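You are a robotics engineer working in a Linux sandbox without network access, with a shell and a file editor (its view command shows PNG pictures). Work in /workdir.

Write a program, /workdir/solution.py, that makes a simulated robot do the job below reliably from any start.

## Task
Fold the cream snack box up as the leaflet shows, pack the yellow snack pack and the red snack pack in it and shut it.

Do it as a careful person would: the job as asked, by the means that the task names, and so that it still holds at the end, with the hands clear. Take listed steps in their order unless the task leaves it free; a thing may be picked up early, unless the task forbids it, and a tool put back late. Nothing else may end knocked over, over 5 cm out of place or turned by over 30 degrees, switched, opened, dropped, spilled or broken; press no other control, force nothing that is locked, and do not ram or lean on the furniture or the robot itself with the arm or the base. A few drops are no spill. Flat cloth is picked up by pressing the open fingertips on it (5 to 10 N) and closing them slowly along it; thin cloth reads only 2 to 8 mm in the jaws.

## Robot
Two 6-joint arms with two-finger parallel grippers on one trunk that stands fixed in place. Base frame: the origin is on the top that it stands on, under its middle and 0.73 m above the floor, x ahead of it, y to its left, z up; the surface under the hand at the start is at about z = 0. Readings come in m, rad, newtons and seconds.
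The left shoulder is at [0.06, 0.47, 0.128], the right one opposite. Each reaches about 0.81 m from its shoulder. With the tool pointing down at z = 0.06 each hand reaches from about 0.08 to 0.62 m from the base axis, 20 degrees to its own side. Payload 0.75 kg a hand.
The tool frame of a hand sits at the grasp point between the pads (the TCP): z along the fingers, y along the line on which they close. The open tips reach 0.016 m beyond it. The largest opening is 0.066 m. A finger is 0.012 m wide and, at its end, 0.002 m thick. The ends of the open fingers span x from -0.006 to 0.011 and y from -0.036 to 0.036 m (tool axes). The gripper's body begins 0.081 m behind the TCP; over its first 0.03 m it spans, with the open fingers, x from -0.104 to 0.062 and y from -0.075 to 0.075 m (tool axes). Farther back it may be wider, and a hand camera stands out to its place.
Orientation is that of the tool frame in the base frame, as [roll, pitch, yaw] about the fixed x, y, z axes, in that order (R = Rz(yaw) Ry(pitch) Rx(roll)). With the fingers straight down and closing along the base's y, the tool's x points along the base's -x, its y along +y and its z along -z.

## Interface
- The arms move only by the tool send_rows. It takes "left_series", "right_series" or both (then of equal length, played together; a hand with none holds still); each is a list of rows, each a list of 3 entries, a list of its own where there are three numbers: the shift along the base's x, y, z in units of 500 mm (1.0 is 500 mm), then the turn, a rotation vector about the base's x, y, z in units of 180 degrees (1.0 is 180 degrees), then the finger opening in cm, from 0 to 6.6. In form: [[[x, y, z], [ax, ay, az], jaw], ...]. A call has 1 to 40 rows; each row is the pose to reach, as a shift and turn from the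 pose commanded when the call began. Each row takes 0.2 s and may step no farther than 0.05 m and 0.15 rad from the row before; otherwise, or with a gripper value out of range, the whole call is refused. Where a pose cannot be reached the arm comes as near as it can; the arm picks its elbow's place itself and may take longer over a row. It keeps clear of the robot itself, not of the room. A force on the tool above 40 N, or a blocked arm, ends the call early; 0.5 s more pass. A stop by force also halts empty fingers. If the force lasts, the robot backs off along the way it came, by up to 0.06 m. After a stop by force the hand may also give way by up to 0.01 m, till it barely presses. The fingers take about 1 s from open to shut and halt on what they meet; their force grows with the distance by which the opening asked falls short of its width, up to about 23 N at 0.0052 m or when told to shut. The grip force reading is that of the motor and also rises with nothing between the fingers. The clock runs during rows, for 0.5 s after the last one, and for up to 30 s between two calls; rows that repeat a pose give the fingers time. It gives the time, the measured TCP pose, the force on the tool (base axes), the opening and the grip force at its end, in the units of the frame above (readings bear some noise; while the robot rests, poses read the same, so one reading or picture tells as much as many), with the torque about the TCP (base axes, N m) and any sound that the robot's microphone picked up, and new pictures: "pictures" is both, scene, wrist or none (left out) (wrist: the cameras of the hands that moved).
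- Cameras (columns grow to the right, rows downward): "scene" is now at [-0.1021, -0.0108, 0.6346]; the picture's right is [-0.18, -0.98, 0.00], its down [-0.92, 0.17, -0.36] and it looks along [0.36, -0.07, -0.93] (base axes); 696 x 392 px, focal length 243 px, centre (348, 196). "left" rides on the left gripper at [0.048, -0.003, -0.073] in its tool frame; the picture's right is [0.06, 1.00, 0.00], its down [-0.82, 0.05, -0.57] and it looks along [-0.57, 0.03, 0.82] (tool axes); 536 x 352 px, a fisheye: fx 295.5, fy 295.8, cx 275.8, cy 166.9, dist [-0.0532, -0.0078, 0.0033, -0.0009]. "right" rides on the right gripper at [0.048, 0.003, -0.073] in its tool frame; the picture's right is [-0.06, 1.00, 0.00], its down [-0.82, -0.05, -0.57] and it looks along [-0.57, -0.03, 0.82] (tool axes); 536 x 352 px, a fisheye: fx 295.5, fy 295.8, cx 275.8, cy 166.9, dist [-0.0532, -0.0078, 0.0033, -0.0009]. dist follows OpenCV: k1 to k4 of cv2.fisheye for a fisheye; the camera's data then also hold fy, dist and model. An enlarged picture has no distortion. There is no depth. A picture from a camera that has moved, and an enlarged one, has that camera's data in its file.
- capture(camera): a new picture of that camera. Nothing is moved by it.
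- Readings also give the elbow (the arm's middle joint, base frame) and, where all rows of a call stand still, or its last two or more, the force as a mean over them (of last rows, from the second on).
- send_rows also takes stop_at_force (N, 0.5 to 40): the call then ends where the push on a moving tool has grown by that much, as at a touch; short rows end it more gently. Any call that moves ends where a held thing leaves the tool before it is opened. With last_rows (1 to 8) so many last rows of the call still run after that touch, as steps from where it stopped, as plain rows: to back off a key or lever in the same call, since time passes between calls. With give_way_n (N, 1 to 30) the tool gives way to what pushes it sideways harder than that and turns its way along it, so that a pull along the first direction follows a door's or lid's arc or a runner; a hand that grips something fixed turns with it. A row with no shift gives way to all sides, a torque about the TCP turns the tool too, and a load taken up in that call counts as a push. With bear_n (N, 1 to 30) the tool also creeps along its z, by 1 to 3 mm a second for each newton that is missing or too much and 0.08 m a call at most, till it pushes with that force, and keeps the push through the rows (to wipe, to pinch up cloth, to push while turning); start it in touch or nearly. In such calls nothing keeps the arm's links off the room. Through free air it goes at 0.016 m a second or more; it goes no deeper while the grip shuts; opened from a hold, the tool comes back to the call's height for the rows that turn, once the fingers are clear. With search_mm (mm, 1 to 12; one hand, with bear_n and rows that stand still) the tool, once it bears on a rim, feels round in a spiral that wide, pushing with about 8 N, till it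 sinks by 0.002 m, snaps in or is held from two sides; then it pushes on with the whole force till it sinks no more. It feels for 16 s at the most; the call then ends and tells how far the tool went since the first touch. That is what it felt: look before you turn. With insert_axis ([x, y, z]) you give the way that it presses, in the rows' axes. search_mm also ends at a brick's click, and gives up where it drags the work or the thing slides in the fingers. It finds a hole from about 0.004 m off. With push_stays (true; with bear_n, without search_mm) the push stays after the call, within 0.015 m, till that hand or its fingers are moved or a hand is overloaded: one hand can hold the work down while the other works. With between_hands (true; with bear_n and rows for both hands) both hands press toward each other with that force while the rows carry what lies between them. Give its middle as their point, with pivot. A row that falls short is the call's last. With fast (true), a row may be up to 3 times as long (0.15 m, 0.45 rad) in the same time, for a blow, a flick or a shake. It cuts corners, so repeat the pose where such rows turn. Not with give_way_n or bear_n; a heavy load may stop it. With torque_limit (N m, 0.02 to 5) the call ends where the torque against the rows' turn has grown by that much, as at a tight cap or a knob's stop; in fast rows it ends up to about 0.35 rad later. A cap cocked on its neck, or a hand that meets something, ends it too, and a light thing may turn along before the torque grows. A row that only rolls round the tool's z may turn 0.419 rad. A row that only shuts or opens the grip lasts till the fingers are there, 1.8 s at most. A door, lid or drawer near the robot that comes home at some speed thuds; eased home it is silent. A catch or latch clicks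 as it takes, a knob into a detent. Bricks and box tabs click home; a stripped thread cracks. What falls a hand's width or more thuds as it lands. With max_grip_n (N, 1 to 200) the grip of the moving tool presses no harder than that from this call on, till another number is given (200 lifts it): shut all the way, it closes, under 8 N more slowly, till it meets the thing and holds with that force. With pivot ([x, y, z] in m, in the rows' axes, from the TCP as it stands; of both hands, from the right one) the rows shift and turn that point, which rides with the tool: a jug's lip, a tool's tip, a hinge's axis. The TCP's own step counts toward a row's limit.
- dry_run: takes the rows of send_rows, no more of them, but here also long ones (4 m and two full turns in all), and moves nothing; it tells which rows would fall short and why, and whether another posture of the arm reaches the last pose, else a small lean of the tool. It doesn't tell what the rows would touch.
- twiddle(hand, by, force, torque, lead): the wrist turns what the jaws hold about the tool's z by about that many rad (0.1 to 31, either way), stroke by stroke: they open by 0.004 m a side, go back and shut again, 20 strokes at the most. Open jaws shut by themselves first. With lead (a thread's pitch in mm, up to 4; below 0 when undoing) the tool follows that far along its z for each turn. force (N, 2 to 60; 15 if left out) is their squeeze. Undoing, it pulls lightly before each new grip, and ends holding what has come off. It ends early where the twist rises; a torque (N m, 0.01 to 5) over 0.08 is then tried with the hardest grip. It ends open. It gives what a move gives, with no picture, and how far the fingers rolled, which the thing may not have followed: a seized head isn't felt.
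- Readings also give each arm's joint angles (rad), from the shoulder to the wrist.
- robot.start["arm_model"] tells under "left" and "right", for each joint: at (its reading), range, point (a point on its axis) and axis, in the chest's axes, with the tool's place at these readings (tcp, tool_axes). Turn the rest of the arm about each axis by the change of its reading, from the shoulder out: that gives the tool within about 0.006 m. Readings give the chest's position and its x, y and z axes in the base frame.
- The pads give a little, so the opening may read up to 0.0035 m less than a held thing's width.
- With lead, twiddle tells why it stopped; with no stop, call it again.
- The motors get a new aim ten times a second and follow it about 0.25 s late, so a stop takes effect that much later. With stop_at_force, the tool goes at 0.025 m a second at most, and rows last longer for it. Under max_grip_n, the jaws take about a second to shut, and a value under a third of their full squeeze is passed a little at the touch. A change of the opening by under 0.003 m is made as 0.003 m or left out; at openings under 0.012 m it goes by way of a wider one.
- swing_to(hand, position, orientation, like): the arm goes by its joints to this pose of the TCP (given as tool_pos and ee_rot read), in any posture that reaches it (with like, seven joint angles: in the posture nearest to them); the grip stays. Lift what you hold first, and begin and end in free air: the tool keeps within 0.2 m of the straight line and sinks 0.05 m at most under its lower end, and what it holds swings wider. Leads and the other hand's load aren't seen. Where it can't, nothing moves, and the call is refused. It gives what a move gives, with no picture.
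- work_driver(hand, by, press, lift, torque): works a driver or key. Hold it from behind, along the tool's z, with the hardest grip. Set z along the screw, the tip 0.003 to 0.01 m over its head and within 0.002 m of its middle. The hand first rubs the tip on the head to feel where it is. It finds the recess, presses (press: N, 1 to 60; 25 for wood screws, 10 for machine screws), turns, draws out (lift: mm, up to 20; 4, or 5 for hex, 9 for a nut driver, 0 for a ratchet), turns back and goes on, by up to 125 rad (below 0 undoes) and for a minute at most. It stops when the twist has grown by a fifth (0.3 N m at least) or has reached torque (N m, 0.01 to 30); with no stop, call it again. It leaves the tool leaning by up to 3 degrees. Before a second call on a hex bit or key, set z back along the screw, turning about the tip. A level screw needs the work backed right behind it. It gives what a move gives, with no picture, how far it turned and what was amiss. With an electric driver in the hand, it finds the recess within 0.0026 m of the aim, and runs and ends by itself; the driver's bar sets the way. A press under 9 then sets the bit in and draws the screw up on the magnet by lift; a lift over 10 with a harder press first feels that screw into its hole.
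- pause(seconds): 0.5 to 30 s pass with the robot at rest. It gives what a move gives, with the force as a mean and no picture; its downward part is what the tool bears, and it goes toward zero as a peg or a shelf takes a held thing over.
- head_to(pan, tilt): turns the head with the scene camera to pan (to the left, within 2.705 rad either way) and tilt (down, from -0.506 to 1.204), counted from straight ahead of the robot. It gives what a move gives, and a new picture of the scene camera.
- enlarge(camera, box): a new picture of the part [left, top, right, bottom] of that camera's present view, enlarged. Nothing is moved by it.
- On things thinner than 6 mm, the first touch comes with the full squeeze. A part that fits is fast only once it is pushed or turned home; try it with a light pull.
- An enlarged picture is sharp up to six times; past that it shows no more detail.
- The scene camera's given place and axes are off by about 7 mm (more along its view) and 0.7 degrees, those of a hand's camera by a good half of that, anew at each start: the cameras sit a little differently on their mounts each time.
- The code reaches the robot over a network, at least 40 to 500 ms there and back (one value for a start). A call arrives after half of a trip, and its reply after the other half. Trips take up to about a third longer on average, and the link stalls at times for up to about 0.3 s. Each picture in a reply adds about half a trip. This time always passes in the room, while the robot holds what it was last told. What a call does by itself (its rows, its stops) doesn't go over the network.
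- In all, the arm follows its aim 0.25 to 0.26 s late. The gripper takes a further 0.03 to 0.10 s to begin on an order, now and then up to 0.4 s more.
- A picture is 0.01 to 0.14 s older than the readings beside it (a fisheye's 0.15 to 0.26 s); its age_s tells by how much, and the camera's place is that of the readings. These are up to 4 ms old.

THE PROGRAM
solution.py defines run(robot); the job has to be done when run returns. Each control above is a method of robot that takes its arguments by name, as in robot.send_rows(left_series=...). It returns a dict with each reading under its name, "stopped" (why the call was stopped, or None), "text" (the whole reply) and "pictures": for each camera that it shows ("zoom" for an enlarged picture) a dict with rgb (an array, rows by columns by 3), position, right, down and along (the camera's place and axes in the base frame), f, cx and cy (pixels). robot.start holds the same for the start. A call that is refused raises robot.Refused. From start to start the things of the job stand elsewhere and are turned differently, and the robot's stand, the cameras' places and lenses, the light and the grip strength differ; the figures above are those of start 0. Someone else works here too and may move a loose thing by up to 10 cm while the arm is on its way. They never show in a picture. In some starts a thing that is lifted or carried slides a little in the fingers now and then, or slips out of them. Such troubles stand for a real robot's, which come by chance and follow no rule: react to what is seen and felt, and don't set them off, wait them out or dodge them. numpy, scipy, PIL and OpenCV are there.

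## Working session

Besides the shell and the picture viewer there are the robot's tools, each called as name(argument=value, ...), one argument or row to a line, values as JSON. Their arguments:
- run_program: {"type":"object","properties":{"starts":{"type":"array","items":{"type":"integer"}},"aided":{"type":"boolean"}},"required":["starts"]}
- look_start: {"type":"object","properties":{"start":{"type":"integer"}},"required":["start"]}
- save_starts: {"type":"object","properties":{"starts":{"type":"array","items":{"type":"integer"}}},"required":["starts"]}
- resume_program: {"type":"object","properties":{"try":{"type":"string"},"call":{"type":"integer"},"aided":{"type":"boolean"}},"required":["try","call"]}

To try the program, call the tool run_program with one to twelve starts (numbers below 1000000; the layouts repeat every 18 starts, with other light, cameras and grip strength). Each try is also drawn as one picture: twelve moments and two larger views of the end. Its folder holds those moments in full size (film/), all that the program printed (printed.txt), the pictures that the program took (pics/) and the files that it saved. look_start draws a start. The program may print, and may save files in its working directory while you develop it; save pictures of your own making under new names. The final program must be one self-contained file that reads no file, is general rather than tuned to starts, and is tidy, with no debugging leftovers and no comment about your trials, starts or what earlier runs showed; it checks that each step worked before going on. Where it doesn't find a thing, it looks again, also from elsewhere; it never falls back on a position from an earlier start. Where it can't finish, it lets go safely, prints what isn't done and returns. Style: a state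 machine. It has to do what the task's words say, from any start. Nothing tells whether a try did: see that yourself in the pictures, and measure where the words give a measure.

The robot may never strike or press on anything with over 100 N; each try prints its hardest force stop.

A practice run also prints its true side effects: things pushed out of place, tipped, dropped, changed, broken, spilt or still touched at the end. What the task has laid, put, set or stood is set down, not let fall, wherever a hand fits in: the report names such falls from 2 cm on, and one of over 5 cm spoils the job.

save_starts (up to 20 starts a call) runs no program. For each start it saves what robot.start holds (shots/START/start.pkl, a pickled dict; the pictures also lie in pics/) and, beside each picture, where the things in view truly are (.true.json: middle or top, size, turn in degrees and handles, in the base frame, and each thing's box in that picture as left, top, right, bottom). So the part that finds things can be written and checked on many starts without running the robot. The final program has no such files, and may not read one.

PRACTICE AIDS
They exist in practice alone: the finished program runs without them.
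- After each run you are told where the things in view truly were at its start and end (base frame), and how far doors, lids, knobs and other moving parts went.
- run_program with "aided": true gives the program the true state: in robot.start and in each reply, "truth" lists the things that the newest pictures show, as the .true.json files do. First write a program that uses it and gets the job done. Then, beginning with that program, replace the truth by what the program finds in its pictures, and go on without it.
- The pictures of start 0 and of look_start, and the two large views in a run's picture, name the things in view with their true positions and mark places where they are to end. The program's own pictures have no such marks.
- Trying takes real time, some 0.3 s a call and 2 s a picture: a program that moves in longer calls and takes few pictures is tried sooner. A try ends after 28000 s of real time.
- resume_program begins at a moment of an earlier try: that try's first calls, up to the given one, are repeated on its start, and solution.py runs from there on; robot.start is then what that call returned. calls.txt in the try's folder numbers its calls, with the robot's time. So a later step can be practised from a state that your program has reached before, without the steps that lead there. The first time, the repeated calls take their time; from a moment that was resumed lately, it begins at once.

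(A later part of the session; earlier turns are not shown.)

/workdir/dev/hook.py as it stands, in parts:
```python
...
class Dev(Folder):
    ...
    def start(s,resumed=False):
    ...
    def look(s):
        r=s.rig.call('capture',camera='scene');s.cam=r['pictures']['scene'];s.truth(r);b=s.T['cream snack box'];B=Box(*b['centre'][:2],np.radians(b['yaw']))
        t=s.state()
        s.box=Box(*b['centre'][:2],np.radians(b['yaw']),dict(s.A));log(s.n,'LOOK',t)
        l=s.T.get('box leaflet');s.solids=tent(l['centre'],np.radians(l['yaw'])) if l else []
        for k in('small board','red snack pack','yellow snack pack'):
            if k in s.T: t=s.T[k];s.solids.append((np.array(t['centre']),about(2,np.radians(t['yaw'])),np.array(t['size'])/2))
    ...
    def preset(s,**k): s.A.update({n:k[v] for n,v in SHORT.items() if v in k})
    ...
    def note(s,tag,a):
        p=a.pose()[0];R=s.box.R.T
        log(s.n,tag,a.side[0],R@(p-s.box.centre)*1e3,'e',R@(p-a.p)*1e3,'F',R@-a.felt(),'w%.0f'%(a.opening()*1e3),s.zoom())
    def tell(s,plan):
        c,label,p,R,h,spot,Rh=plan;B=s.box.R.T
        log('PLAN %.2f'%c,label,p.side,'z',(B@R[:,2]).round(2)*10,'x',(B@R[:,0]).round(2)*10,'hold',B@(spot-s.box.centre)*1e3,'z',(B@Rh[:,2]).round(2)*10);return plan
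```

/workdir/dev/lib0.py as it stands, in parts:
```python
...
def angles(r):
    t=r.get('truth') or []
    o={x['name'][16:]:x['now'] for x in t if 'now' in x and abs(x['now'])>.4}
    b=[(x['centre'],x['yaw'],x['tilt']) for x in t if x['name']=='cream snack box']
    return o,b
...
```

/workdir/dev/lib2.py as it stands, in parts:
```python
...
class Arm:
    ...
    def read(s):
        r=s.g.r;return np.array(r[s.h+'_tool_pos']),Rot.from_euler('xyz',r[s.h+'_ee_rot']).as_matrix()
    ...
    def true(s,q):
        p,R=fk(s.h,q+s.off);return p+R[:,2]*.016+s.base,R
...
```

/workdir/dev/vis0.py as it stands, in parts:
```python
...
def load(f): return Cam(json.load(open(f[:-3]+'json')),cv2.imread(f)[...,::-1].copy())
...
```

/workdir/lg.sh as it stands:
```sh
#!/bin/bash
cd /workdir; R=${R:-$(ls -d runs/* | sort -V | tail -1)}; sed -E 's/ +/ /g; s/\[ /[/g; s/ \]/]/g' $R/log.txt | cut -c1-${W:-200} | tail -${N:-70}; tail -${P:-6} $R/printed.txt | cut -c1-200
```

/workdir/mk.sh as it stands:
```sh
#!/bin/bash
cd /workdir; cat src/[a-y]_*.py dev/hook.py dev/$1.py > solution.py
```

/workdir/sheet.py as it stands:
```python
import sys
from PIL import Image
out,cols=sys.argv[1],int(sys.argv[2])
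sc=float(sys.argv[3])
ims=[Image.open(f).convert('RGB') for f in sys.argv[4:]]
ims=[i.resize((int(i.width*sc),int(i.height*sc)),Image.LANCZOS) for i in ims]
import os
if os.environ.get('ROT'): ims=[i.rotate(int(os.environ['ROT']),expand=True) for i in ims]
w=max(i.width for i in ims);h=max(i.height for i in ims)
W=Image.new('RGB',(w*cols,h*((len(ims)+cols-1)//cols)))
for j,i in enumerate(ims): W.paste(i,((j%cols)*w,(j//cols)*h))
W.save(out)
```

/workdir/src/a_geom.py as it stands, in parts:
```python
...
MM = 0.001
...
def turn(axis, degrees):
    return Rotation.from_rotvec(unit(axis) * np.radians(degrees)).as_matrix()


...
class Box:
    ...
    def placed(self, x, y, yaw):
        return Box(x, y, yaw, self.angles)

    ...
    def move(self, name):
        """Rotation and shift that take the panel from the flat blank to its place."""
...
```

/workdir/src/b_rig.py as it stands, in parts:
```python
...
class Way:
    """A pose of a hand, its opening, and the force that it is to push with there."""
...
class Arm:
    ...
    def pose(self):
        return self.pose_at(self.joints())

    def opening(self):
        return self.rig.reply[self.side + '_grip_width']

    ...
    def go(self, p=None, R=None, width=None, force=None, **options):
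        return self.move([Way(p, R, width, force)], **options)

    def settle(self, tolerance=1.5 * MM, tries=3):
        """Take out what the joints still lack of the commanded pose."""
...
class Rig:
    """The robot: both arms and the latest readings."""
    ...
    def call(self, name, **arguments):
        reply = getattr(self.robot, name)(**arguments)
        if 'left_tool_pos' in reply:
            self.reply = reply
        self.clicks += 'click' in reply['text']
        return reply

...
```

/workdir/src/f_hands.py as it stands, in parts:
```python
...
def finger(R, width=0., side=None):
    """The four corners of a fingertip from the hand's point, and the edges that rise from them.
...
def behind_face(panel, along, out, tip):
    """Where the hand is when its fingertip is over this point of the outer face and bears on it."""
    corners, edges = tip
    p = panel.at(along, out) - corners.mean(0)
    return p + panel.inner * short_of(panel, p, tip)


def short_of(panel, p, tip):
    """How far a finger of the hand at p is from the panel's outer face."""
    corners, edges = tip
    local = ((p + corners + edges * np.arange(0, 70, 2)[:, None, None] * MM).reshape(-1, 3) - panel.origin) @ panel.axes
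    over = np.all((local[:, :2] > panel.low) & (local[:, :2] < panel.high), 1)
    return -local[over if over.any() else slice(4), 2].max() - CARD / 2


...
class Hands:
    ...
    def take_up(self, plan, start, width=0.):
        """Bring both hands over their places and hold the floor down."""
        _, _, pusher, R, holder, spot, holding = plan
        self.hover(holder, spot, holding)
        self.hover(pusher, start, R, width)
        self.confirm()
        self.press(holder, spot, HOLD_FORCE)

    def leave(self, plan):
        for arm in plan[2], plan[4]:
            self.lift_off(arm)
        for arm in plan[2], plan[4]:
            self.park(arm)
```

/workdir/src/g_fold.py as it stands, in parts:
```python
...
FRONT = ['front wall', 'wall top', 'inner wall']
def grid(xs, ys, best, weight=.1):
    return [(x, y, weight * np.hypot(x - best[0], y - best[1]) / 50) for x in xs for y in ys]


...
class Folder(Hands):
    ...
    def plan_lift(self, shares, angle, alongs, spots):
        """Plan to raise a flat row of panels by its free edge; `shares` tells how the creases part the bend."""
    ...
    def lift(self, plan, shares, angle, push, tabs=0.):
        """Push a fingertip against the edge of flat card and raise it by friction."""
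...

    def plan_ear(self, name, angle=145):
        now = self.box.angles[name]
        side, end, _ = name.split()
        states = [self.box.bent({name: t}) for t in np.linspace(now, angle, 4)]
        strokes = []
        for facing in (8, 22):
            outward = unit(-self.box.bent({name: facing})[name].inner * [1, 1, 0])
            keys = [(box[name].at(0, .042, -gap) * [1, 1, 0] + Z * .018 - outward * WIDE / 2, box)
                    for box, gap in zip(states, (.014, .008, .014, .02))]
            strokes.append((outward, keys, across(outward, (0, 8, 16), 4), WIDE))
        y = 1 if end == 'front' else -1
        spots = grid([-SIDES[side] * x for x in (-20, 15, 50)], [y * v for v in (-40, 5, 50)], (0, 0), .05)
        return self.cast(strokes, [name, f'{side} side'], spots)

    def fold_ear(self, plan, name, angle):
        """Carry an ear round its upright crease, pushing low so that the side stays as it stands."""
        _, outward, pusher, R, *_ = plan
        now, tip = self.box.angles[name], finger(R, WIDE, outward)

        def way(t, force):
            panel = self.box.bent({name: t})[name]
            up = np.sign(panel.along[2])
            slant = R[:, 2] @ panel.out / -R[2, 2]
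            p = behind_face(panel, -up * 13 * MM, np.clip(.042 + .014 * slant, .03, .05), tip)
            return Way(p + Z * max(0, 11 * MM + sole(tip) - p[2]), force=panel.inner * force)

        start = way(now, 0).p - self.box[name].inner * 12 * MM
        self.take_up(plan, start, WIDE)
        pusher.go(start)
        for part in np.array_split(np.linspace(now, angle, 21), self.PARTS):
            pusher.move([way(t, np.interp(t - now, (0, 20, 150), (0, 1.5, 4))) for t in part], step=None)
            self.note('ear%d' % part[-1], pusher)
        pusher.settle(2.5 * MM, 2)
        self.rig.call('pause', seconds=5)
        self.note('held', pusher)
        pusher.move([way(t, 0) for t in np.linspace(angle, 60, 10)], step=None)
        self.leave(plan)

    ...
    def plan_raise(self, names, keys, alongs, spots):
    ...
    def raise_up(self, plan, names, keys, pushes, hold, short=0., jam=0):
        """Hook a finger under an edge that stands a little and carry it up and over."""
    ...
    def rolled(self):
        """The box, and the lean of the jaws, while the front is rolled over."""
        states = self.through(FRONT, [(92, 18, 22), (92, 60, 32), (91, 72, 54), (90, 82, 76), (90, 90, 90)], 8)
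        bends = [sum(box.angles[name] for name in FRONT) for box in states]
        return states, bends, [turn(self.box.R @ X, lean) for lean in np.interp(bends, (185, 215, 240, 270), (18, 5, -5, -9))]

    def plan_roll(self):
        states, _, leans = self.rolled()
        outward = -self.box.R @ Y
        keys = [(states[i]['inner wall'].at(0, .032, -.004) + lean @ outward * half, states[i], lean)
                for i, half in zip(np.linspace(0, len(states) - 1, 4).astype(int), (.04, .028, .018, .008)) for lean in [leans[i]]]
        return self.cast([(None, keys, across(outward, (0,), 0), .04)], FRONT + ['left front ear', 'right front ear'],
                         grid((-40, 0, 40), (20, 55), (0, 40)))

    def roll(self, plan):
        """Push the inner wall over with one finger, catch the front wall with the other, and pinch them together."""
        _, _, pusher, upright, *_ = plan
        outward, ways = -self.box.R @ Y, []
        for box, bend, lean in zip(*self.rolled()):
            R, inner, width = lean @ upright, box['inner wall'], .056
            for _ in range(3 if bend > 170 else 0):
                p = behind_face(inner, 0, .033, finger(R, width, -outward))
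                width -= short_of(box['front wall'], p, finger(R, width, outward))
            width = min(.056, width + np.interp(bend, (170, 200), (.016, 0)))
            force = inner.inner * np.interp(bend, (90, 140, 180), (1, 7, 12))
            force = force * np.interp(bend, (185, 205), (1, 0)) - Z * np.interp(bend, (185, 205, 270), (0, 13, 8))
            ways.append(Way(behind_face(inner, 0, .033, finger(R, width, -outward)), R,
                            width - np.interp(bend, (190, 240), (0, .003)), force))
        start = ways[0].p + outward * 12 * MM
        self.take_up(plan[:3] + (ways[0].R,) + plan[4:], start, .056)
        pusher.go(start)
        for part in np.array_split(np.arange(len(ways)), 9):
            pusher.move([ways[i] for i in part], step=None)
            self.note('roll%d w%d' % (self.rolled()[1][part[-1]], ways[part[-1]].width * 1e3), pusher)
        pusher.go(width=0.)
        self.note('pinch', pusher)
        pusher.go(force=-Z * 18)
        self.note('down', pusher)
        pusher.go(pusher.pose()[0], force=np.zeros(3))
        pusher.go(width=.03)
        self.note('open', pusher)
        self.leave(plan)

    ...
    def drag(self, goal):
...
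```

```bash
cd /workdir && N=80 P=0 ./lg.sh | grep -v LOOK | sed 's/ @.*//'
```

```text
PLAN 0.19 0.02 right z [2.6 -3.1 -9.1] x [0.9 9.5 -3.] hold [15. -0. 3.] z [-1.9 4.6 -8.7]
11 hooked r [-90. 14. 45.9] e [-0.7 -0.3 1.8] F [0. 0.3 -1.4] w50 LS79 RS81 LF78 RF76
13 raise[94] r [-69.9 15.1 42.8] e [0.3 0.8 -2.2] F [3.9 2. 3.2] w50 LS92 RS81 LF78 RF76
15 held r [-69.8 15.1 42.8] e [0.4 0.8 -2.1] F [4.8 2.4 2.5] w50 LS92 RS81 LF78 RF76
left LS89 RS81 LF78 RF76
PLAN 0.16 0.02 left z [-2.6 3.1 -9.1] x [-0.9 -9.5 -3.] hold [-15. 30. 3.] z [1.7 -1.9 -9.7]
31 hooked l [89.5 -14.5 46.2] e [1.6 -0.2 1.8] F [-0.2 -1.2 -0.5] w50 LS89 RS81 LF78 RF76
33 raise[94] l [71.1 -17.1 40.8] e [0.9 -2.8 -4.1] F [-2.4 5.3 0.] w50 LS89 RS92 LF78 RF76
35 held l [71. -16.9 40.9] e [0.7 -2.6 -4.1] F [-3.7 5.9 0.1] w50 LS89 RS92 LF78 RF76
left LS89 RS90 LF78 RF76
PLAN 0.01 0 left z [0. 1.4 -9.9] x [10. -0. 0.] hold [0. 10. 3.] z [0. 0. -10.]
51 pushed l [-3.7 -163.7 1.9] e [2.3 4.1 1.1] F [-4.1 23.2 -2.] w54 LS89 RS90 LF78 RF76
53 lift11.0 l [-4.2 -163.7 11.4] e [1.8 3.5 1.] F [-2.1 19.2 0.7] w54 LS89 RS90 LF78 RF76 F2.9 T2.4 I2.1
55 lift22.0 l [-4.1 -158. 28.8] e [1.9 6.8 9.] F [-3.6 18.1 -3.6] w53 LS89 RS90 LF78 RF76 T15 I16
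left LS89 RS90 LF78 RF76 I2.9
PLAN 0.24 0 left z [-3.1 2.6 -9.1] x [9.5 0.9 -3.] hold [0. 50. 3.] z [2.5 -0.7 -9.7]
70 hooked l [-4.3 -169.4 7.7] e [1.4 1.8 0.5] F [-2.1 5.9 -3.6] w50 LS89 RS90 LF78 RF76 I2.9
72 raise[11, 5, 9] l [-4.9 -160. 39.5] e [0.8 2.8 2.2] F [0. 8.4 0.8] w51 LS89 RS90 LF78 RF76 F7.6 T10.0 I12
74 raise[24, 10, 14] l [-5.2 -147.3 62.5] e [0.5 -0.3 -1.9] F [-1.9 8.7 -2.2] w51 LS88 RS88 LF78 RF76 F19 T14 I16
76 raise[46, 10, 14] l [-4.2 -115.1 78.9] e [1.5 -0.1 -3.4] F [-1.8 4.9 0.3] w50 LS84 RS83 LF81 RF80 F44 T12 I14
78 raise[69, 10, 14] l [-4.5 -82.5 93.1] e [1.2 0.2 -1.3] F [-1.2 5.7 -0.3] w50 LS82 RS82 LF86 RF86 F70 T7.9 I9.8
80 raise[92, 12, 14] l [-4.7 -47.2 93.9] e [1. -0.3 -0.6] F [-2.7 7.1 -1.5] w50 LS82 RS82 LF95 RF94 F91 T12 I13
82 held l [-4.7 -46.7 93.9] e [1. 0.2 -0.6] F [-2.5 7.5 -0.7] w50 LS82 RS82 LF98 RF97 F91 T12 I13
left LS82 RS82 LF80 RF80 F49 T1.6 I4.7
PLAN 0.16 None left z [-5.3 0. -8.5] x [-8.5 -0. 5.3] hold [-0. 55. 3.] z [0.6 -2.5 -9.7]
98 roll78 w56 l [-0.2 -159. 74.4] e [-0.2 0.3 0.5] F [-0.8 2.9 0.1] w56 LS81 RS81 LF84 RF84 F64 T1.7 I4.7
100 roll109 w56 l [-0.2 -115.4 82.8] e [-0.2 0.6 0.5] F [-0.7 3.3 -0.5] w56 LS81 RS81 LF89 RF89 F86 T4.0 I6.4
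102 roll139 w56 l [-0. -86. 73.1] e [-0. 0.7 -1.9] F [-0.9 6.2 -3.6] w56 LS81 RS81 LF106 RF105 F92 T25 I16
104 roll169 w56 l [0.4 -75. 53.4] e [0.4 -0.1 -5.6] F [-1.1 4. -6.8] w56 LS81 RS81 LF98 RF98 F92 T43 I38
106 roll190 w49 l [0.5 -72.5 39.3] e [0.5 -3. -8.1] F [-0.5 1.9 -8.] w50 LS83 RS83 LF94 RF94 F91 T37 I75
108 roll210 w39 l [0.4 -69. 35.9] e [0.4 -0.5 -3.6] F [-0.9 2.7 -9.8] w39 LS83 RS83 LF93 RF93 F91 T36 I89
110 roll229 w31 l [0.3 -69.7 32.9] e [0.3 2.1 0.9] F [-1. 1.3 -12.2] w32 LS84 RS84 LF91 RF91 F90 T36 I99
112 roll248 w22 l [0.1 -73. 30.9] e [0.1 3.9 5.2] F [-1.8 2.7 -11.5] w27 LS85 RS85 LF90 RF90 F89 T38 I108
114 roll270 w11 l [0.2 -77.1 30.] e [0.2 7.1 9.3] F [-0.3 -0.4 -12.4] w20 LS86 RS86 LF90 RF90 F89 T44 I114
116 pinch l [0.1 -81.5 26.7] e [0.1 2.7 6.] F [-1. 2.5 -9.7] w10 LS88 RS88 LF90 RF90 F91 T55 I123
118 down l [0.4 -81.4 26.2] e [0.4 2.8 5.5] F [-1.2 -0.3 -20.9] w10 LS88 RS88 LF90 RF90 F90 T59 I121
121 open l [0.5 -79. 28.] e [0.1 2.4 1.8] F [-0.6 2. -2.] w30 LS88 RS88 LF90 RF90 F89 T47 I108
left LS88 RS88 LF86 RF86 F51 T29 I68
```

```bash
cd /workdir
python - <<'E'
s=open('/workdir/src/g_fold.py').read()
s=s.replace("        pusher.settle(2.5 * MM, 2)\n","")
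s=s.replace("def plan_ear(self, name, angle=145):","def plan_ear(self, name, angle=155):")
open('/workdir/src/g_fold.py','w').write(s)
E
cat > dev/e27.py <<'E'
def run(robot):
    f=Dev(Rig(robot));f.preset(LS=88,RS=90,LF=-18,RF=-23,LB=-18,RB=-23);f.start(True);f.PARTS=1
    for name in ('left back ear','right back ear'):
        f.fold_ear(f.tell(f.plan_ear(name)),name,157);f.look()
    f.drag(f.box.placed(.205,-.19,np.radians(165)));f.look()
    for name in ('left front ear','right front ear'):
        f.fold_ear(f.tell(f.plan_ear(name)),name,157);f.look()
    f.HIDE='LB RB'.split();f.PARTS=1
    for name,s in (('left side',-1),('right side',1)):
        keys=[(94,)]
        f.raise_up(f.tell(f.plan_raise([name],keys,(-.02,.02),grid([-s*x for x in (-15,15,45)],(-30,0,30),(0,0)))),[name],keys,((0,100),(4,4)),.5);f.look()
    sh=dict(zip(FRONT,(0,.45,.55)))
    spots=grid((-30,0,30),(-30,10,50),(0,10))
    f.lift(f.tell(f.plan_lift(sh,22,(0,),spots)),sh,22,24,3*MM);f.look()
    if sum(f.box.angles[n] for n in FRONT)<2.5: return
    keys=[(20,10,14),(60,10,14),(92,12,14)];f.PARTS=3
    f.raise_up(f.tell(f.plan_raise(FRONT,keys,(0,),spots)),FRONT,keys,((0,100),(4,4.5)),3,3*MM);f.look()
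    if f.box.angles['front wall']<35: return
    f.roll(f.tell(f.plan_roll()));f.look()
E
./mk.sh e27; grep -n "capture" runs/047_start6/calls.txt | tail -9
```

```text
181:181 365.5 s capture
186:186 368.7 s capture
216:216 429.4 s capture
245:245 489.5 s capture
266:266 532.9 s capture
290:290 582.7 s capture
301:301 610.2 s capture
324:324 658.6 s capture
347:347 708.6 s capture
```

resume_program(
  try="047_start6",
  call=245,
  aided=true,
)

```text
start 6: the program ran to its end; ended at 910 s after 219 calls; force stops 0; side effects: none; picture: runs/049_start6/film.png
truly, at the start (base frame, m): cream snack box middle [0.135, -0.14, 0.002], turned -180.0 degrees; yellow snack pack middle [0.164, 0.227, 0.02], turned -94.0 degrees; cream snack box inside top [0.135, -0.142, 0.003], turned -180.0 degrees; red snack pack middle [0.16, 0.133, 0.02], turned -90.0 degrees; box leaflet middle [0.461, -0.215, 0.133], turned -86.0 degrees; cream snack box left side middle [0.255, -0.139, 0.002], turned to 0.0 degrees (shut 90.0, open 0.0); cream snack box left back ear middle [0.255, -0.251, 0.002], turned to 0.0 degrees (shut 90.0, open 0.0); cream snack box left front ear middle [0.254, -0.027, 0.002], turned to -0.0 degrees (shut 90.0, open 0.0); small board middle [0.162, 0.18, 0.005], turned -92.0 degrees; cream snack box back wall middle [0.135, -0.252, 0.002], turned to -0.0 degrees (shut 90.0, open 0.0); cream snack box front wall middle [0.135, -0.028, 0.002], turned to -0.0 degrees (shut 90.0, open 0.0); cream snack box inner wall middle [0.134, 0.03, 0.002], turned to -0.0 degrees (shut 90.0, open 0.0); cream snack box left lid wing middle [0.245, -0.362, 0.002], turned to 0.0 degrees (shut 90.0, open 0.0); cream snack box wall top middle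 [0.135, 0.001, 0.002], turned to -0.0 degrees (shut 90.0, open 0.0); cream snack box lid middle [0.136, -0.359, 0.002], turned to 0.0 degrees (shut 90.0, open 0.0); cream snack box right side middle [0.015, -0.14, 0.002], turned to 0.0 degrees (shut 90.0, open 0.0)
truly, at the end (base frame, m): cream snack box middle [0.198, -0.188, 0.002], turned 168.0 degrees; yellow snack pack middle [0.164, 0.227, 0.02], turned -94.0 degrees; cream snack box inside top [0.198, -0.19, 0.003], turned 168.0 degrees; red snack pack middle [0.16, 0.133, 0.02], turned -90.0 degrees; cream snack box left lid wing middle [0.257, -0.429, 0.002], turned to 0.1 degrees (shut 90.0, open 0.0); box leaflet middle [0.461, -0.215, 0.133], turned -86.0 degrees; cream snack box left back ear middle [0.245, -0.284, 0.028], turned to 88.4 degrees (shut 90.0, open 0.0); cream snack box lid middle [0.151, -0.402, 0.002], turned to -0.1 degrees (shut 90.0, open 0.0); cream snack box left side middle [0.291, -0.208, 0.027], turned to 88.6 degrees (shut 90.0, open 0.0); cream snack box lid flap middle [0.129, -0.502, 0.002], turned to 0.2 degrees (shut 90.0, open 0.0); cream snack box back wall middle [0.174, -0.298, 0.002], turned to 0.1 degrees (shut 90.0, open 0.0); cream snack box right back ear middle [0.116, -0.257, 0.027], turned to 85.9 degrees (shut 90.0, open 0.0)
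truly, parts that move: cream snack box left side turns from 90 (shut) to 0 (open) degrees: 0 at the start, 0 to 148.5 on the way, 88.6 at the end; cream snack box left back ear turns from 90 (shut) to 0 (open) degrees: 0 at the start, -35.7 to 155.2 on the way, 88.4 at the end; cream snack box left front ear turns from 90 (shut) to 0 (open) degrees: -0 at the start, -35.8 to 161.1 on the way, 89.3 at the end; cream snack box back wall turns from 90 (shut) to 0 (open) degrees: -0 at the start, -0 to 0.4 on the way, 0.1 at the end; cream snack box front wall turns from 90 (shut) to 0 (open) degrees: -0 at the start, -0 to 90.7 on the way, 51.6 at the end; cream snack box inner wall turns from 90 (shut) to 0 (open) degrees: -0 at the start, -0 to 88 on the way, 44.3 at the end; cream snack box left lid wing turns from 90 (shut) to 0 (open) degrees: 0 at the start, 0 to 0.1 on the way, 0.1 at the end; cream snack box wall top turns from 90 (shut) to 0 (open) degrees: -0 at the start, -0.9 to 97.1 on the way, 52.8 at the end
```

```bash
cd /workdir && N=80 P=0 ./lg.sh | grep -v "LOOK\|PLAN\|hooked" | sed 's/ @.*//'
```

```text
12 ear157 r [-25.8 40.6 22.8] e [-4.8 -2.4 2.3] F [-1.1 -2.5 -0.6] w64 LS83 RS90 LF-18 RF-23 LB155 RB-23
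14 held r [-26.1 39.5 23.1] e [-5.1 -3.5 2.6] F [-1.2 -2. -0.3] w64 LS81 RS90 LF-18 RF-23 LB153 RB-23
left LS79 RS90 LF-18 RF-23 LB89 RB-23
33 ear157 r [21.5 41.7 20.9] e [3. -2. 1.7] F [0. -2.1 -0.6] w64 LS79 RS89 LF-18 RF-23 LB89 RB153
35 held r [21.6 40.6 21.2] e [3.2 -3.1 2.] F [0.1 -2.4 -0.3] w64 LS79 RS85 LF-18 RF-23 LB89 RB150
left LS79 RS83 LF-18 RF-23 LB89 RB86
65 ear157 l [-49.8 -33. 20.] e [-5.9 -3.3 1.3] F [-3.3 3.7 -1.2] w64 LS80 RS83 LF160 RF-23 LB88 RB86
67 held l [-50.8 -32.7 20.3] e [-6.9 -3. 1.6] F [-2.2 2.9 0.3] w64 LS79 RS83 LF161 RF-23 LB88 RB86
left LS79 RS83 LF94 RF-23 LB88 RB86
84 ear157 l [44.8 -38.9 17.9] e [10.6 3.4 -0.3] F [-1. 5.4 0.1] w64 LS79 RS77 LF94 RF160 LB88 RB86
86 held l [45.1 -37.9 17.8] e [11. 4.4 -0.4] F [-0.6 4.2 0.] w64 LS79 RS77 LF94 RF161 LB88 RB86
left LS79 RS77 LF94 RF94 LB88 RB86
104 raise[94] r [-68.7 16. 43.6] e [1.5 1.7 -1.4] F [3.3 1.5 1.3] w50 LS92 RS77 LF94 RF94
106 held r [-68.7 16. 43.6] e [1.6 1.7 -1.4] F [4.4 1.4 1.9] w50 LS92 RS77 LF94 RF94
left LS89 RS77 LF94 RF94
125 raise[94] l [70.8 -16.3 39.8] e [0.6 -2. -5.2] F [-5.3 5.9 0.] w50 LS89 RS92 LF94 RF94
127 held l [70.7 -15.8 40.] e [0.5 -1.5 -5.] F [-3.9 3.9 -0.4] w50 LS89 RS92 LF94 RF94
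left LS89 RS90 LF94 RF94
143 pushed l [10.3 -163.7 2.1] e [4.3 4.1 1.6] F [-5. 22.9 -2.] w54 LS89 RS90 LF94 RF94
145 lift22.0 l [10.1 -158.7 26.9] e [4.1 6.1 7.4] F [-5.6 19.9 -4.2] w54 LS89 RS90 LF94 RF94 T14 I14
left LS89 RS90 LF94 RF94 T-0.9 I3.6
163 raise[17, 8, 12] l [-4.5 -153.6 50.1] e [1.2 1.5 -1.6] F [0.1 4.8 0.9] w51 LS89 RS90 LF94 RF94 F13 T12 I16
165 raise[55, 10, 14] l [-4.7 -103.6 82.] e [1. -0.9 -3.2] F [-1.9 5.5 -0.7] w50 LS89 RS90 LF94 RF94 F53 T10.0 I13
167 raise[92, 12, 14] l [-5.5 -47.3 92.2] e [0.2 -0.4 -0.1] F [-2. 7.3 -0.4] w50 LS89 RS90 LF94 RF94 F91 T11 I13
169 held l [-5.5 -47. 92.1] e [0.2 -0. -0.2] F [-0.6 7. -1.] w50 LS88 RS90 LF94 RF94 F91 T12 I14
left LS88 RS90 LF94 RF94 F49 T2.5 I6.4
186 roll80 w56 l [0.5 -158.2 75.4] e [0.5 -0.3 0.9] F [-0.8 3.4 0.1] w56 LS88 RS90 LF94 RF94 F63 T2.6 I6.4
188 roll109 w56 l [-0. -114.5 84.4] e [-0. 1.1 2.3] F [-0.8 3.2 -0.3] w56 LS88 RS90 LF94 RF94 F85 T4.8 I8.2
190 roll139 w56 l [0.8 -86.4 73.5] e [0.8 0.3 -1.5] F [-0.8 5.6 -3.9] w55 LS88 RS90 LF94 RF94 F91 T25 I19
192 roll169 w56 l [1.3 -75. 51.8] e [1.3 -0. -7.2] F [0.7 1.9 -4.9] w56 LS88 RS90 LF94 RF94 F90 T64 I19
194 roll190 w49 l [1.3 -74.2 35.9] e [1.3 -4.7 -11.5] F [-1.5 2.8 -7.3] w49 LS91 RS92 LF93 RF94 F87 T94 I21
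196 roll210 w39 l [2. -70.5 29.6] e [2. -2. -10.] F [-0.3 2. -6.] w39 LS91 RS91 LF91 RF92 F88 T92 I41
198 roll229 w31 l [3.4 -73.7 19.4] e [3.4 -2. -12.6] F [-0. 1.8 -3.4] w32 LS91 RS91 LF90 RF90 F88 T92 I60
200 roll248 w22 l [3.5 -74.7 16.7] e [3.5 2.2 -9.] F [0.3 1.3 -3.] w25 LS91 RS91 LF90 RF90 F89 T97 I62
202 roll270 w11 l [4.1 -75.5 17.1] e [4.1 8.7 -3.6] F [1.4 -4.3 -2.3] w22 LS89 RS90 LF90 RF90 F90 T87 I75
204 pinch l [4.2 -75.9 17.1] e [4.2 8.3 -3.6] F [1.2 -3.4 -4.] w22 LS89 RS90 LF90 RF90 F90 T86 I77
206 down l [4.3 -75.8 17.] e [4.3 8.4 -3.7] F [1.6 -4.7 -13.2] w22 LS89 RS90 LF90 RF90 F90 T84 I79
209 open l [4.4 -75.1 18.2] e [0.1 0.7 1.2] F [-0.5 2.5 -0.9] w30 LS89 RS90 LF90 RF90 F88 T80 I77
left LS89 RS90 LF89 RF90 F52 T53 I44
```

```bash
cd /workdir && python - <<'E'
import json,glob
seen={}
for f in glob.glob('shots/*/pics/*.true.json'):
    d=json.load(open(f)); d=d if isinstance(d,list) else d.get('things',d)
    for x in d:
        if x['name'] not in seen and 'box' in x['name']:
            seen[x['name']]=1
            if any(k in x['name'] for k in ('wall','flap','lid','inside')) or x['name']=='cream snack box': print({k:v for k,v in x.items() if k not in('box',)})
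E
tail -32 runs/049_start6/calls.txt | head -22 | tr '\n' ';'
```

```text
{'name': 'cream snack box', 'centre': [0.098, -0.185, 0.002], 'size': [0.188, 0.173, 0.003], 'yaw': 149.0, 'tilt': 0, 'foot_top_z': [0.0, 0.003]}
{'name': 'cream snack box inside', 'top': [0.097, -0.186, 0.003], 'size': [0.161, 0.136], 'yaw': 149.0}
{'name': 'cream snack box inner wall', 'centre': [0.185, -0.039, 0.002], 'handles': [[0.194, -0.024, 0.002]], 'moves': 'turns', 'axis': [0.86, -0.51, 0.0], 'pivot': [0.172, -0.061, 0.002], 'now': -0.0, 'shut_open': [90.0, 0.0]}
{'name': 'cream snack box wall top', 'centre': [0.17, -0.064, 0.002], 'moves': 'turns', 'axis': [0.86, -0.51, 0.0], 'pivot': [0.168, -0.067, 0.002], 'now': -0.0, 'shut_open': [90.0, 0.0]}
{'name': 'cream snack box front wall', 'centre': [0.155, -0.088, 0.002], 'moves': 'turns', 'axis': [0.86, -0.51, 0.0], 'pivot': [0.142, -0.11, 0.002], 'now': -0.0, 'shut_open': [90.0, 0.0]}
{'name': 'cream snack box back wall', 'centre': [0.04, -0.281, 0.002], 'moves': 'turns', 'axis': [-0.86, 0.51, 0.0], 'pivot': [0.053, -0.259, 0.002], 'now': -0.0, 'shut_open': [90.0, 0.0]}
{'name': 'cream snack box right lid wing', 'centre': [0.289, 0.372, 0.002], 'handles': [[0.302, 0.386, 0.002]], 'moves': 'turns', 'axis': [0.16, -0.99, 0.0], 'pivot': [0.27, 0.366, 0.002], 'now': 0.0, 'shut_open': [90.0, 0.0]}
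{'name': 'cream snack box lid', 'centre': [0.199, 0.438, 0.002], 'moves': 'turns', 'axis': [0.94, -0.34, 0.0], 'pivot': [0.171, 0.362, 0.002], 'now': 0.0, 'shut_open': [90.0, 0.0]}
{'name': 'cream snack box lid flap', 'centre': [0.234, 0.535, 0.002], 'handles': [[0.239, 0.548, 0.002]], 'moves': 'turns', 'axis': [0.94, -0.34, 0.0], 'pivot': [0.227, 0.515, 0.002], 'now': 0.0, 'shut_open': [90.0, 0.0]}
{'name': 'cream snack box left lid wing', 'centre': [0.272, -0.393, 0.002], 'handles': [[0.289, -0.401, 0.002]], 'moves': 'turns', 'axis': [0.23, -0.97, 0.0], 'pivot': [0.252, -0.395, 0.002], 'now': 0.0, 'shut_open': [90.0, 0.0]}
433 879.8 s send_rows;434 879.8 s enlarge;435 881.2 s send_rows;436 881.2 s enlarge;437 882.6 s send_rows;438 882.7 s enlarge;439 883.8 s send_rows;440 883.9 s enlarge;441 885.1 s send_rows;442 885.1 s enlarge;443 886.3 s send_rows;444 886.4 s enlarge;445 887.5 s send_rows;446 887.6 s enlarge;447 888.8 s send_rows;448 888.8 s enlarge;449 889.6 s send_rows;450 889.6 s enlarge;451 890.6 s send_rows;452 890.7 s enlarge;453 892.2 s send_rows;454 893.2 s send_rows;
```

```bash
cd /workdir && python - <<'E'
import json,glob,numpy as np,collections
D=collections.defaultdict(list)
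for s in range(18):
    T={}
    for f in glob.glob(f'shots/{s}/pics/*.true.json'):
        d=json.load(open(f)); d=d if isinstance(d,list) else d.get('things',d)
        for x in d: T[x['name'].replace('cream snack box','').strip()]=x
    def dist(a,ka,b,kb):
        if a in T and b in T:
            p=np.array(T[a][ka]).ravel()[:2];q=np.array(T[b][kb]).ravel()[:2];D[a,ka,b,kb].append(np.linalg.norm(p-q)*1e3)
    dist('','centre','front wall','pivot');dist('front wall','pivot','wall top','pivot');dist('wall top','pivot','inner wall','pivot');dist('inner wall','pivot','inner wall','centre');dist('inner wall','pivot','inner wall','handles')
    dist('','centre','back wall','pivot');dist('back wall','pivot','lid','pivot');dist('lid','pivot','lid flap','pivot');dist('lid flap','pivot','lid flap','centre');dist('lid','pivot','lid','centre');dist('','centre','left side','pivot');dist('left side','pivot','left side','centre')
for k,v in D.items(): print(k,len(v),round(np.mean(v),2),round(np.std(v),2))
E
grep -n "OUT\b" -m2 -A4 dev/vis0.py | head -12; python sheet.py pics/a.png 2 1 $(ls runs/049_start6/pics/*zoom.png | tail -4 | sed -n '2p;4p')
```

```text
('', 'centre', 'front wall', 'pivot') 15 86.57 0.42
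('front wall', 'pivot', 'wall top', 'pivot') 15 51.02 0.41
('wall top', 'pivot', 'inner wall', 'pivot') 14 6.78 0.39
('inner wall', 'pivot', 'inner wall', 'centre') 14 25.23 0.35
('inner wall', 'pivot', 'inner wall', 'handles') 14 42.35 0.42
('', 'centre', 'back wall', 'pivot') 17 86.64 0.45
('back wall', 'pivot', 'lid', 'pivot') 12 50.93 0.29
('lid', 'pivot', 'lid', 'centre') 12 81.57 0.35
('', 'centre', 'left side', 'pivot') 17 93.98 0.38
('left side', 'pivot', 'left side', 'centre') 17 25.64 0.37
('lid', 'pivot', 'lid flap', 'pivot') 6 162.75 0.34
('lid flap', 'pivot', 'lid flap', 'centre') 6 21.35 0.33
5:OUT=[(0,-191.8),(33.5,-191.8),(35.5,-194.8),(68.5,-194.8),(70.5,-191.8),(88.2,-191.8),(91.1,-144.4),(91.1,-137.2),(95.4,-137.2),(95.4,-91.6),(94,-86.6),(94,-83.3),(97,-83.3),(97,-141.8),(133,-141.8),(143,-123),(143,-83.3),(145,-83.3),(145,83.3),(143,83.3),(143,121),(133,141.5),(97,141.5),(97,83.3),(94,83.3),(94,137.6),(89.5,137.6),(89.5,144),(98,145.5),(106,150.5),(115,159.5),(124,173),(132.4,191),(132.4,278),(89.5,294),(89.5,300.8),(84.5,300.8),(73,343.3),(0,343.3)]
6-SLOT=[(33.5,-81.5),(33.5,-76.8),(70.1,-76.8),(70.1,-81.5),(33.5,-81.5)]
7-def samples(step=4):
8-    P=[];T=[];I=[]
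9-    for sg in (1,-1):
--
11:        for poly in (OUT,SLOT):
12-            for a,b in zip(poly[:-1],poly[1:]):
13-                a=np.array(a,float);b=np.array(b,float);L=np.linalg.norm(b-a);k+=1
14-                if L<4: continue
15-                n=max(1,int(L/step));t=(b-a)/L
```

View /workdir/pics/a.png

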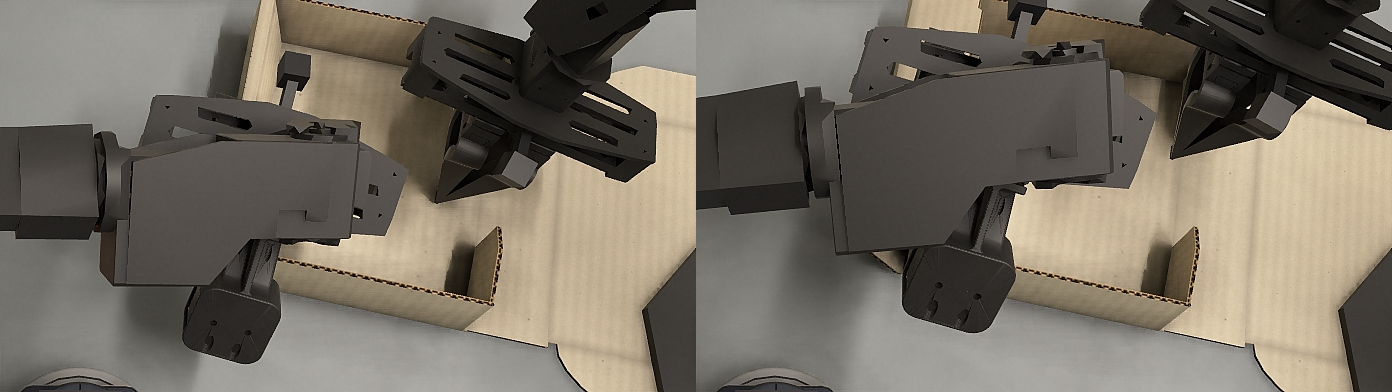

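```bash
cd /workdir
python - <<'E'
s=open('/workdir/src/g_fold.py').read()
s=s.replace("[(92, 18, 22), (92, 60, 32), (91, 72, 54), (90, 82, 76), (90, 90, 90)]","[(91, 20, 18), (90, 75, 20), (90, 90, 30), (90, 90, 68), (90, 72, 108)]")
s=s.replace("(185, 215, 240, 270), (18, 5, -5, -9))","(185, 212, 240, 270), (18, 0, -17, -14))")
s=s.replace("np.interp(bend, (90, 140, 180), (1, 7, 12))","np.interp(bend, (90, 140, 180), (1, 6, 7))")
s=s.replace("np.interp(bend, (185, 205, 270), (0, 13, 8))","np.interp(bend, (185, 205, 245, 270), (0, 7, 4, 2))")
s=s.replace("behind_face(inner, 0, .033,","behind_face(inner, 0, .035,")
s=s.replace("""        pusher.go(force=-Z * 18)
""","""        self.rig.call('pause', seconds=2)
        self.note('wait', pusher)
        pusher.go(force=-Z * 18)
""")
open('/workdir/src/g_fold.py','w').write(s)
s=open('/workdir/dev/hook.py').read()
s=s.replace("'w%.0f'%(a.opening()*1e3)","'w%.0f g%.0f'%(a.opening()*1e3,s.rig.reply[a.side+'_gripper_force'])")
open('/workdir/dev/hook.py','w').write(s)
E
cat > dev/e23.py <<'E'
def run(robot):
    f=Dev(Rig(robot));f.preset(LS=88,RS=90,LF=94,RF=94,LB=88,RB=86,F=49,T=2.5,I=6.4);f.start(True)
    f.HIDE='LB RB LF RF LS RS'.split()
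    f.roll(f.tell(f.plan_roll()));f.look()
E
./mk.sh e23;  grep -n "capture" runs/049_start6/calls.txt | tail -3
```

```text
400:400 814.5 s capture
425:425 859.4 s capture
464:464 910.3 s capture
```

resume_program(
  try="049_start6",
  call=425,
  aided=true,
)

```text
start 6: the program ran to its end; ended at 918 s after 47 calls; force stops 0; side effects: none; picture: runs/050_start6/film.png
truly, at the start (base frame, m): cream snack box middle [0.135, -0.14, 0.002], turned -180.0 degrees; yellow snack pack middle [0.164, 0.227, 0.02], turned -94.0 degrees; cream snack box inside top [0.135, -0.142, 0.003], turned -180.0 degrees; red snack pack middle [0.16, 0.133, 0.02], turned -90.0 degrees; box leaflet middle [0.461, -0.215, 0.133], turned -86.0 degrees; cream snack box left side middle [0.255, -0.139, 0.002], turned to 0.0 degrees (shut 90.0, open 0.0); cream snack box left back ear middle [0.255, -0.251, 0.002], turned to 0.0 degrees (shut 90.0, open 0.0); cream snack box left front ear middle [0.254, -0.027, 0.002], turned to -0.0 degrees (shut 90.0, open 0.0); small board middle [0.162, 0.18, 0.005], turned -92.0 degrees; cream snack box back wall middle [0.135, -0.252, 0.002], turned to -0.0 degrees (shut 90.0, open 0.0); cream snack box front wall middle [0.135, -0.028, 0.002], turned to -0.0 degrees (shut 90.0, open 0.0); cream snack box inner wall middle [0.134, 0.03, 0.002], turned to -0.0 degrees (shut 90.0, open 0.0); cream snack box left lid wing middle [0.245, -0.362, 0.002], turned to 0.0 degrees (shut 90.0, open 0.0); cream snack box wall top middle [0.135, 0.001, 0.002], turned to -0.0 degrees (shut 90.0, open 0.0); cream snack box lid middle [0.136, -0.359, 0.002], turned to 0.0 degrees (shut 90.0, open 0.0); cream snack box right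 side middle [0.015, -0.14, 0.002], turned to 0.0 degrees (shut 90.0, open 0.0)
truly, at the end (base frame, m): cream snack box middle [0.198, -0.187, 0.002], turned 168.0 degrees; yellow snack pack middle [0.164, 0.227, 0.02], turned -94.0 degrees; cream snack box inside top [0.198, -0.189, 0.003], turned 168.0 degrees; red snack pack middle [0.16, 0.133, 0.02], turned -90.0 degrees; cream snack box left lid wing middle [0.258, -0.428, 0.002], turned to 0.1 degrees (shut 90.0, open 0.0); box leaflet middle [0.461, -0.215, 0.133], turned -86.0 degrees; cream snack box left back ear middle [0.245, -0.283, 0.028], turned to 88.4 degrees (shut 90.0, open 0.0); cream snack box lid middle [0.152, -0.402, 0.002], turned to -0.3 degrees (shut 90.0, open 0.0); cream snack box left side middle [0.29, -0.207, 0.027], turned to 88.6 degrees (shut 90.0, open 0.0); cream snack box lid flap middle [0.13, -0.502, 0.002], turned to 0.2 degrees (shut 90.0, open 0.0); cream snack box back wall middle [0.174, -0.297, 0.002], turned to 0.2 degrees (shut 90.0, open 0.0); cream snack box right back ear middle [0.116, -0.257, 0.027], turned to 85.9 degrees (shut 90.0, open 0.0)
truly, parts that move: cream snack box left side turns from 90 (shut) to 0 (open) degrees: 0 at the start, 0 to 92 on the way, 88.6 at the end; cream snack box left back ear turns from 90 (shut) to 0 (open) degrees: 0 at the start, -17.5 to 155.2 on the way, 88.4 at the end; cream snack box left front ear turns from 90 (shut) to 0 (open) degrees: -0 at the start, -17.5 to 161.1 on the way, 88.9 at the end; cream snack box back wall turns from 90 (shut) to 0 (open) degrees: -0 at the start, -0 to 0.5 on the way, 0.2 at the end; cream snack box front wall turns from 90 (shut) to 0 (open) degrees: -0 at the start, -0 to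 90.7 on the way, 51.8 at the end; cream snack box inner wall turns from 90 (shut) to 0 (open) degrees: -0 at the start, -0 to 75.9 on the way, 41.3 at the end; cream snack box left lid wing turns from 90 (shut) to 0 (open) degrees: 0 at the start, 0 to 0.1 on the way, 0.1 at the end; cream snack box wall top turns from 90 (shut) to 0 (open) degrees: -0 at the start, -0.9 to 97.9 on the way, 53.6 at the end
```

```bash
cd /workdir && N=80 P=0 ./lg.sh | grep -v "LOOK\|hooked" 
```

```text
PLAN 1.66 None left z [-5.3 0. -8.5] x [-8.5 0. 5.3] hold [0. 55. 3.] z [1.8 -1.9 -9.7]
12 roll81 w56 l [-0.3 -154.7 78.5] e [-0.3 0. 0.8] F [-1. 3.4 0.6] w56 g0 F65 T2.5 I6.4 @199,-188,2 167/0
14 roll113 w56 l [0.3 -109.8 85.4] e [0.3 0.3 1.5] F [-0.7 3.7 -0.8] w56 g0 F87 T5.3 I8.7 @199,-188,1 167/0
16 roll143 w56 l [0.3 -84.1 74.2] e [0.3 -0.2 -0.1] F [-0.4 5.1 -4.4] w56 g0 F91 T27 I19 @199,-188,1 167/0
18 roll171 w56 l [0.1 -72.5 55.2] e [0.1 1. -2.] F [-0.8 1.2 -4.] w56 g1 F91 T58 I19 @198,-188,1 167/0
20 roll197 w45 l [0.6 -70.6 37.6] e [0.6 -2.6 -5.9] F [-1.8 3.3 -5.4] w46 g0 F87 T95 I19 @198,-188,1 167/0
22 roll225 w36 l [0.2 -70.2 34.4] e [0.2 0.8 0.7] F [-1.2 4.4 -5.2] w36 g2 F89 T98 I33 @198,-188,1 167/0
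24 roll250 w26 l [2.7 -74.9 33.9] e [2.7 4. 8.6] F [0.7 -4. -5.2] w26 g2 F89 T97 I60 @198,-187,2 168/0
26 roll261 w19 l [3.6 -77.9 30.6] e [3.6 4.7 7.9] F [0.4 -7.1 -4.6] w22 g10 F90 T94 I65 @198,-187,2 168/0
28 roll270 w13 l [3.8 -78.4 30.9] e [3.8 6.9 9.2] F [1.6 -7.8 -3.3] w21 g19 F90 T91 I70 @198,-187,1 168/0
30 pinch l [3.8 -78.6 30.9] e [3.8 6.7 9.2] F [1. -7.8 -3.6] w21 g19 F90 T91 I70 @198,-187,1 168/0
32 wait l [3.8 -78.7 31.] e [3.8 6.6 9.3] F [1.8 -7.6 -2.2] w21 g19 F90 T90 I70 @198,-187,1 168/0
34 down l [3.7 -78.8 30.6] e [3.7 6.6 8.9] F [0.4 -2.2 -14.3] w20 g19 F89 T90 I72 @198,-187,1 168/0
37 open l [3.9 -77.4 33.8] e [0.2 1.4 3.2] F [0.2 4. -0.9] w30 g0 F88 T86 I63 @198,-187,2 168/0
left F52 T54 I41 @198,-187,2 168/0
```

```bash
cd /workdir
cat > dev/e28.py <<'E'
def run(robot):
    f=Dev(Rig(robot));f.preset(LS=88,RS=90,LF=94,RF=94,LB=88,RB=86,F=49,T=2.5,I=6.4);f.start(True)
    f.HIDE='LB RB LF RF LS RS'.split()
    plan=f.tell(f.plan_roll());_,_,pusher,upright,holder,*_=plan
    outward,ways=-f.box.R@Y,[];S=list(zip(*f.rolled()))
    for box,bend,lean in S:
        R,inner,width=lean@upright,box['inner wall'],.056;r=np.interp(bend,(190,240),(.035,.041))
        for _ in range(3 if bend>170 else 0):
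            p=behind_face(inner,0,r,finger(R,width,-outward));width-=short_of(box['front wall'],p,finger(R,width,outward))
        width=min(.056,width+np.interp(bend,(170,200),(.016,0)))
        force=inner.inner*np.interp(bend,(90,140,180),(1,6,7))*np.interp(bend,(185,205),(1,0))-Z*np.interp(bend,(185,205,245),(0,8,11))
        ways.append(Way(behind_face(inner,0,r,finger(R,width,-outward)),R,width,force))
    start=ways[0].p+outward*.012
    f.take_up(plan[:3]+(ways[0].R,)+plan[4:],start,.056);pusher.go(start)
    n=max(i for i,s in enumerate(S) if s[1]<246)
    pusher.move(ways[:n+1],step=None);f.note('roll',pusher)
    pusher.settle();f.note('settled',pusher)
    pusher.bias[:]=0;pusher.go(pusher.pose()[0],force=-Z*3);f.note('eased',pusher)
    pusher.go(width=0.);f.rig.call('pause',seconds=1);f.note('pinch',pusher)
    R0=pusher.R
    for k in (3,6,9,12,15):
        p=pusher.pose()[0];pusher.go(p+outward*.002,turn(f.box.R@X,k)@R0);f.note('tilt%d'%k,pusher)
    for k in (5,-3):
        p=pusher.pose()[0];pusher.go(p,turn(f.box.R@X,k)@R0,force=-Z*10);f.note('back%d'%k,pusher)
    pusher.go(pusher.pose()[0],force=np.zeros(3));pusher.go(width=.03);f.note('open',pusher)
    f.leave(plan)
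E
./mk.sh e28
```

```text
(no output)
```

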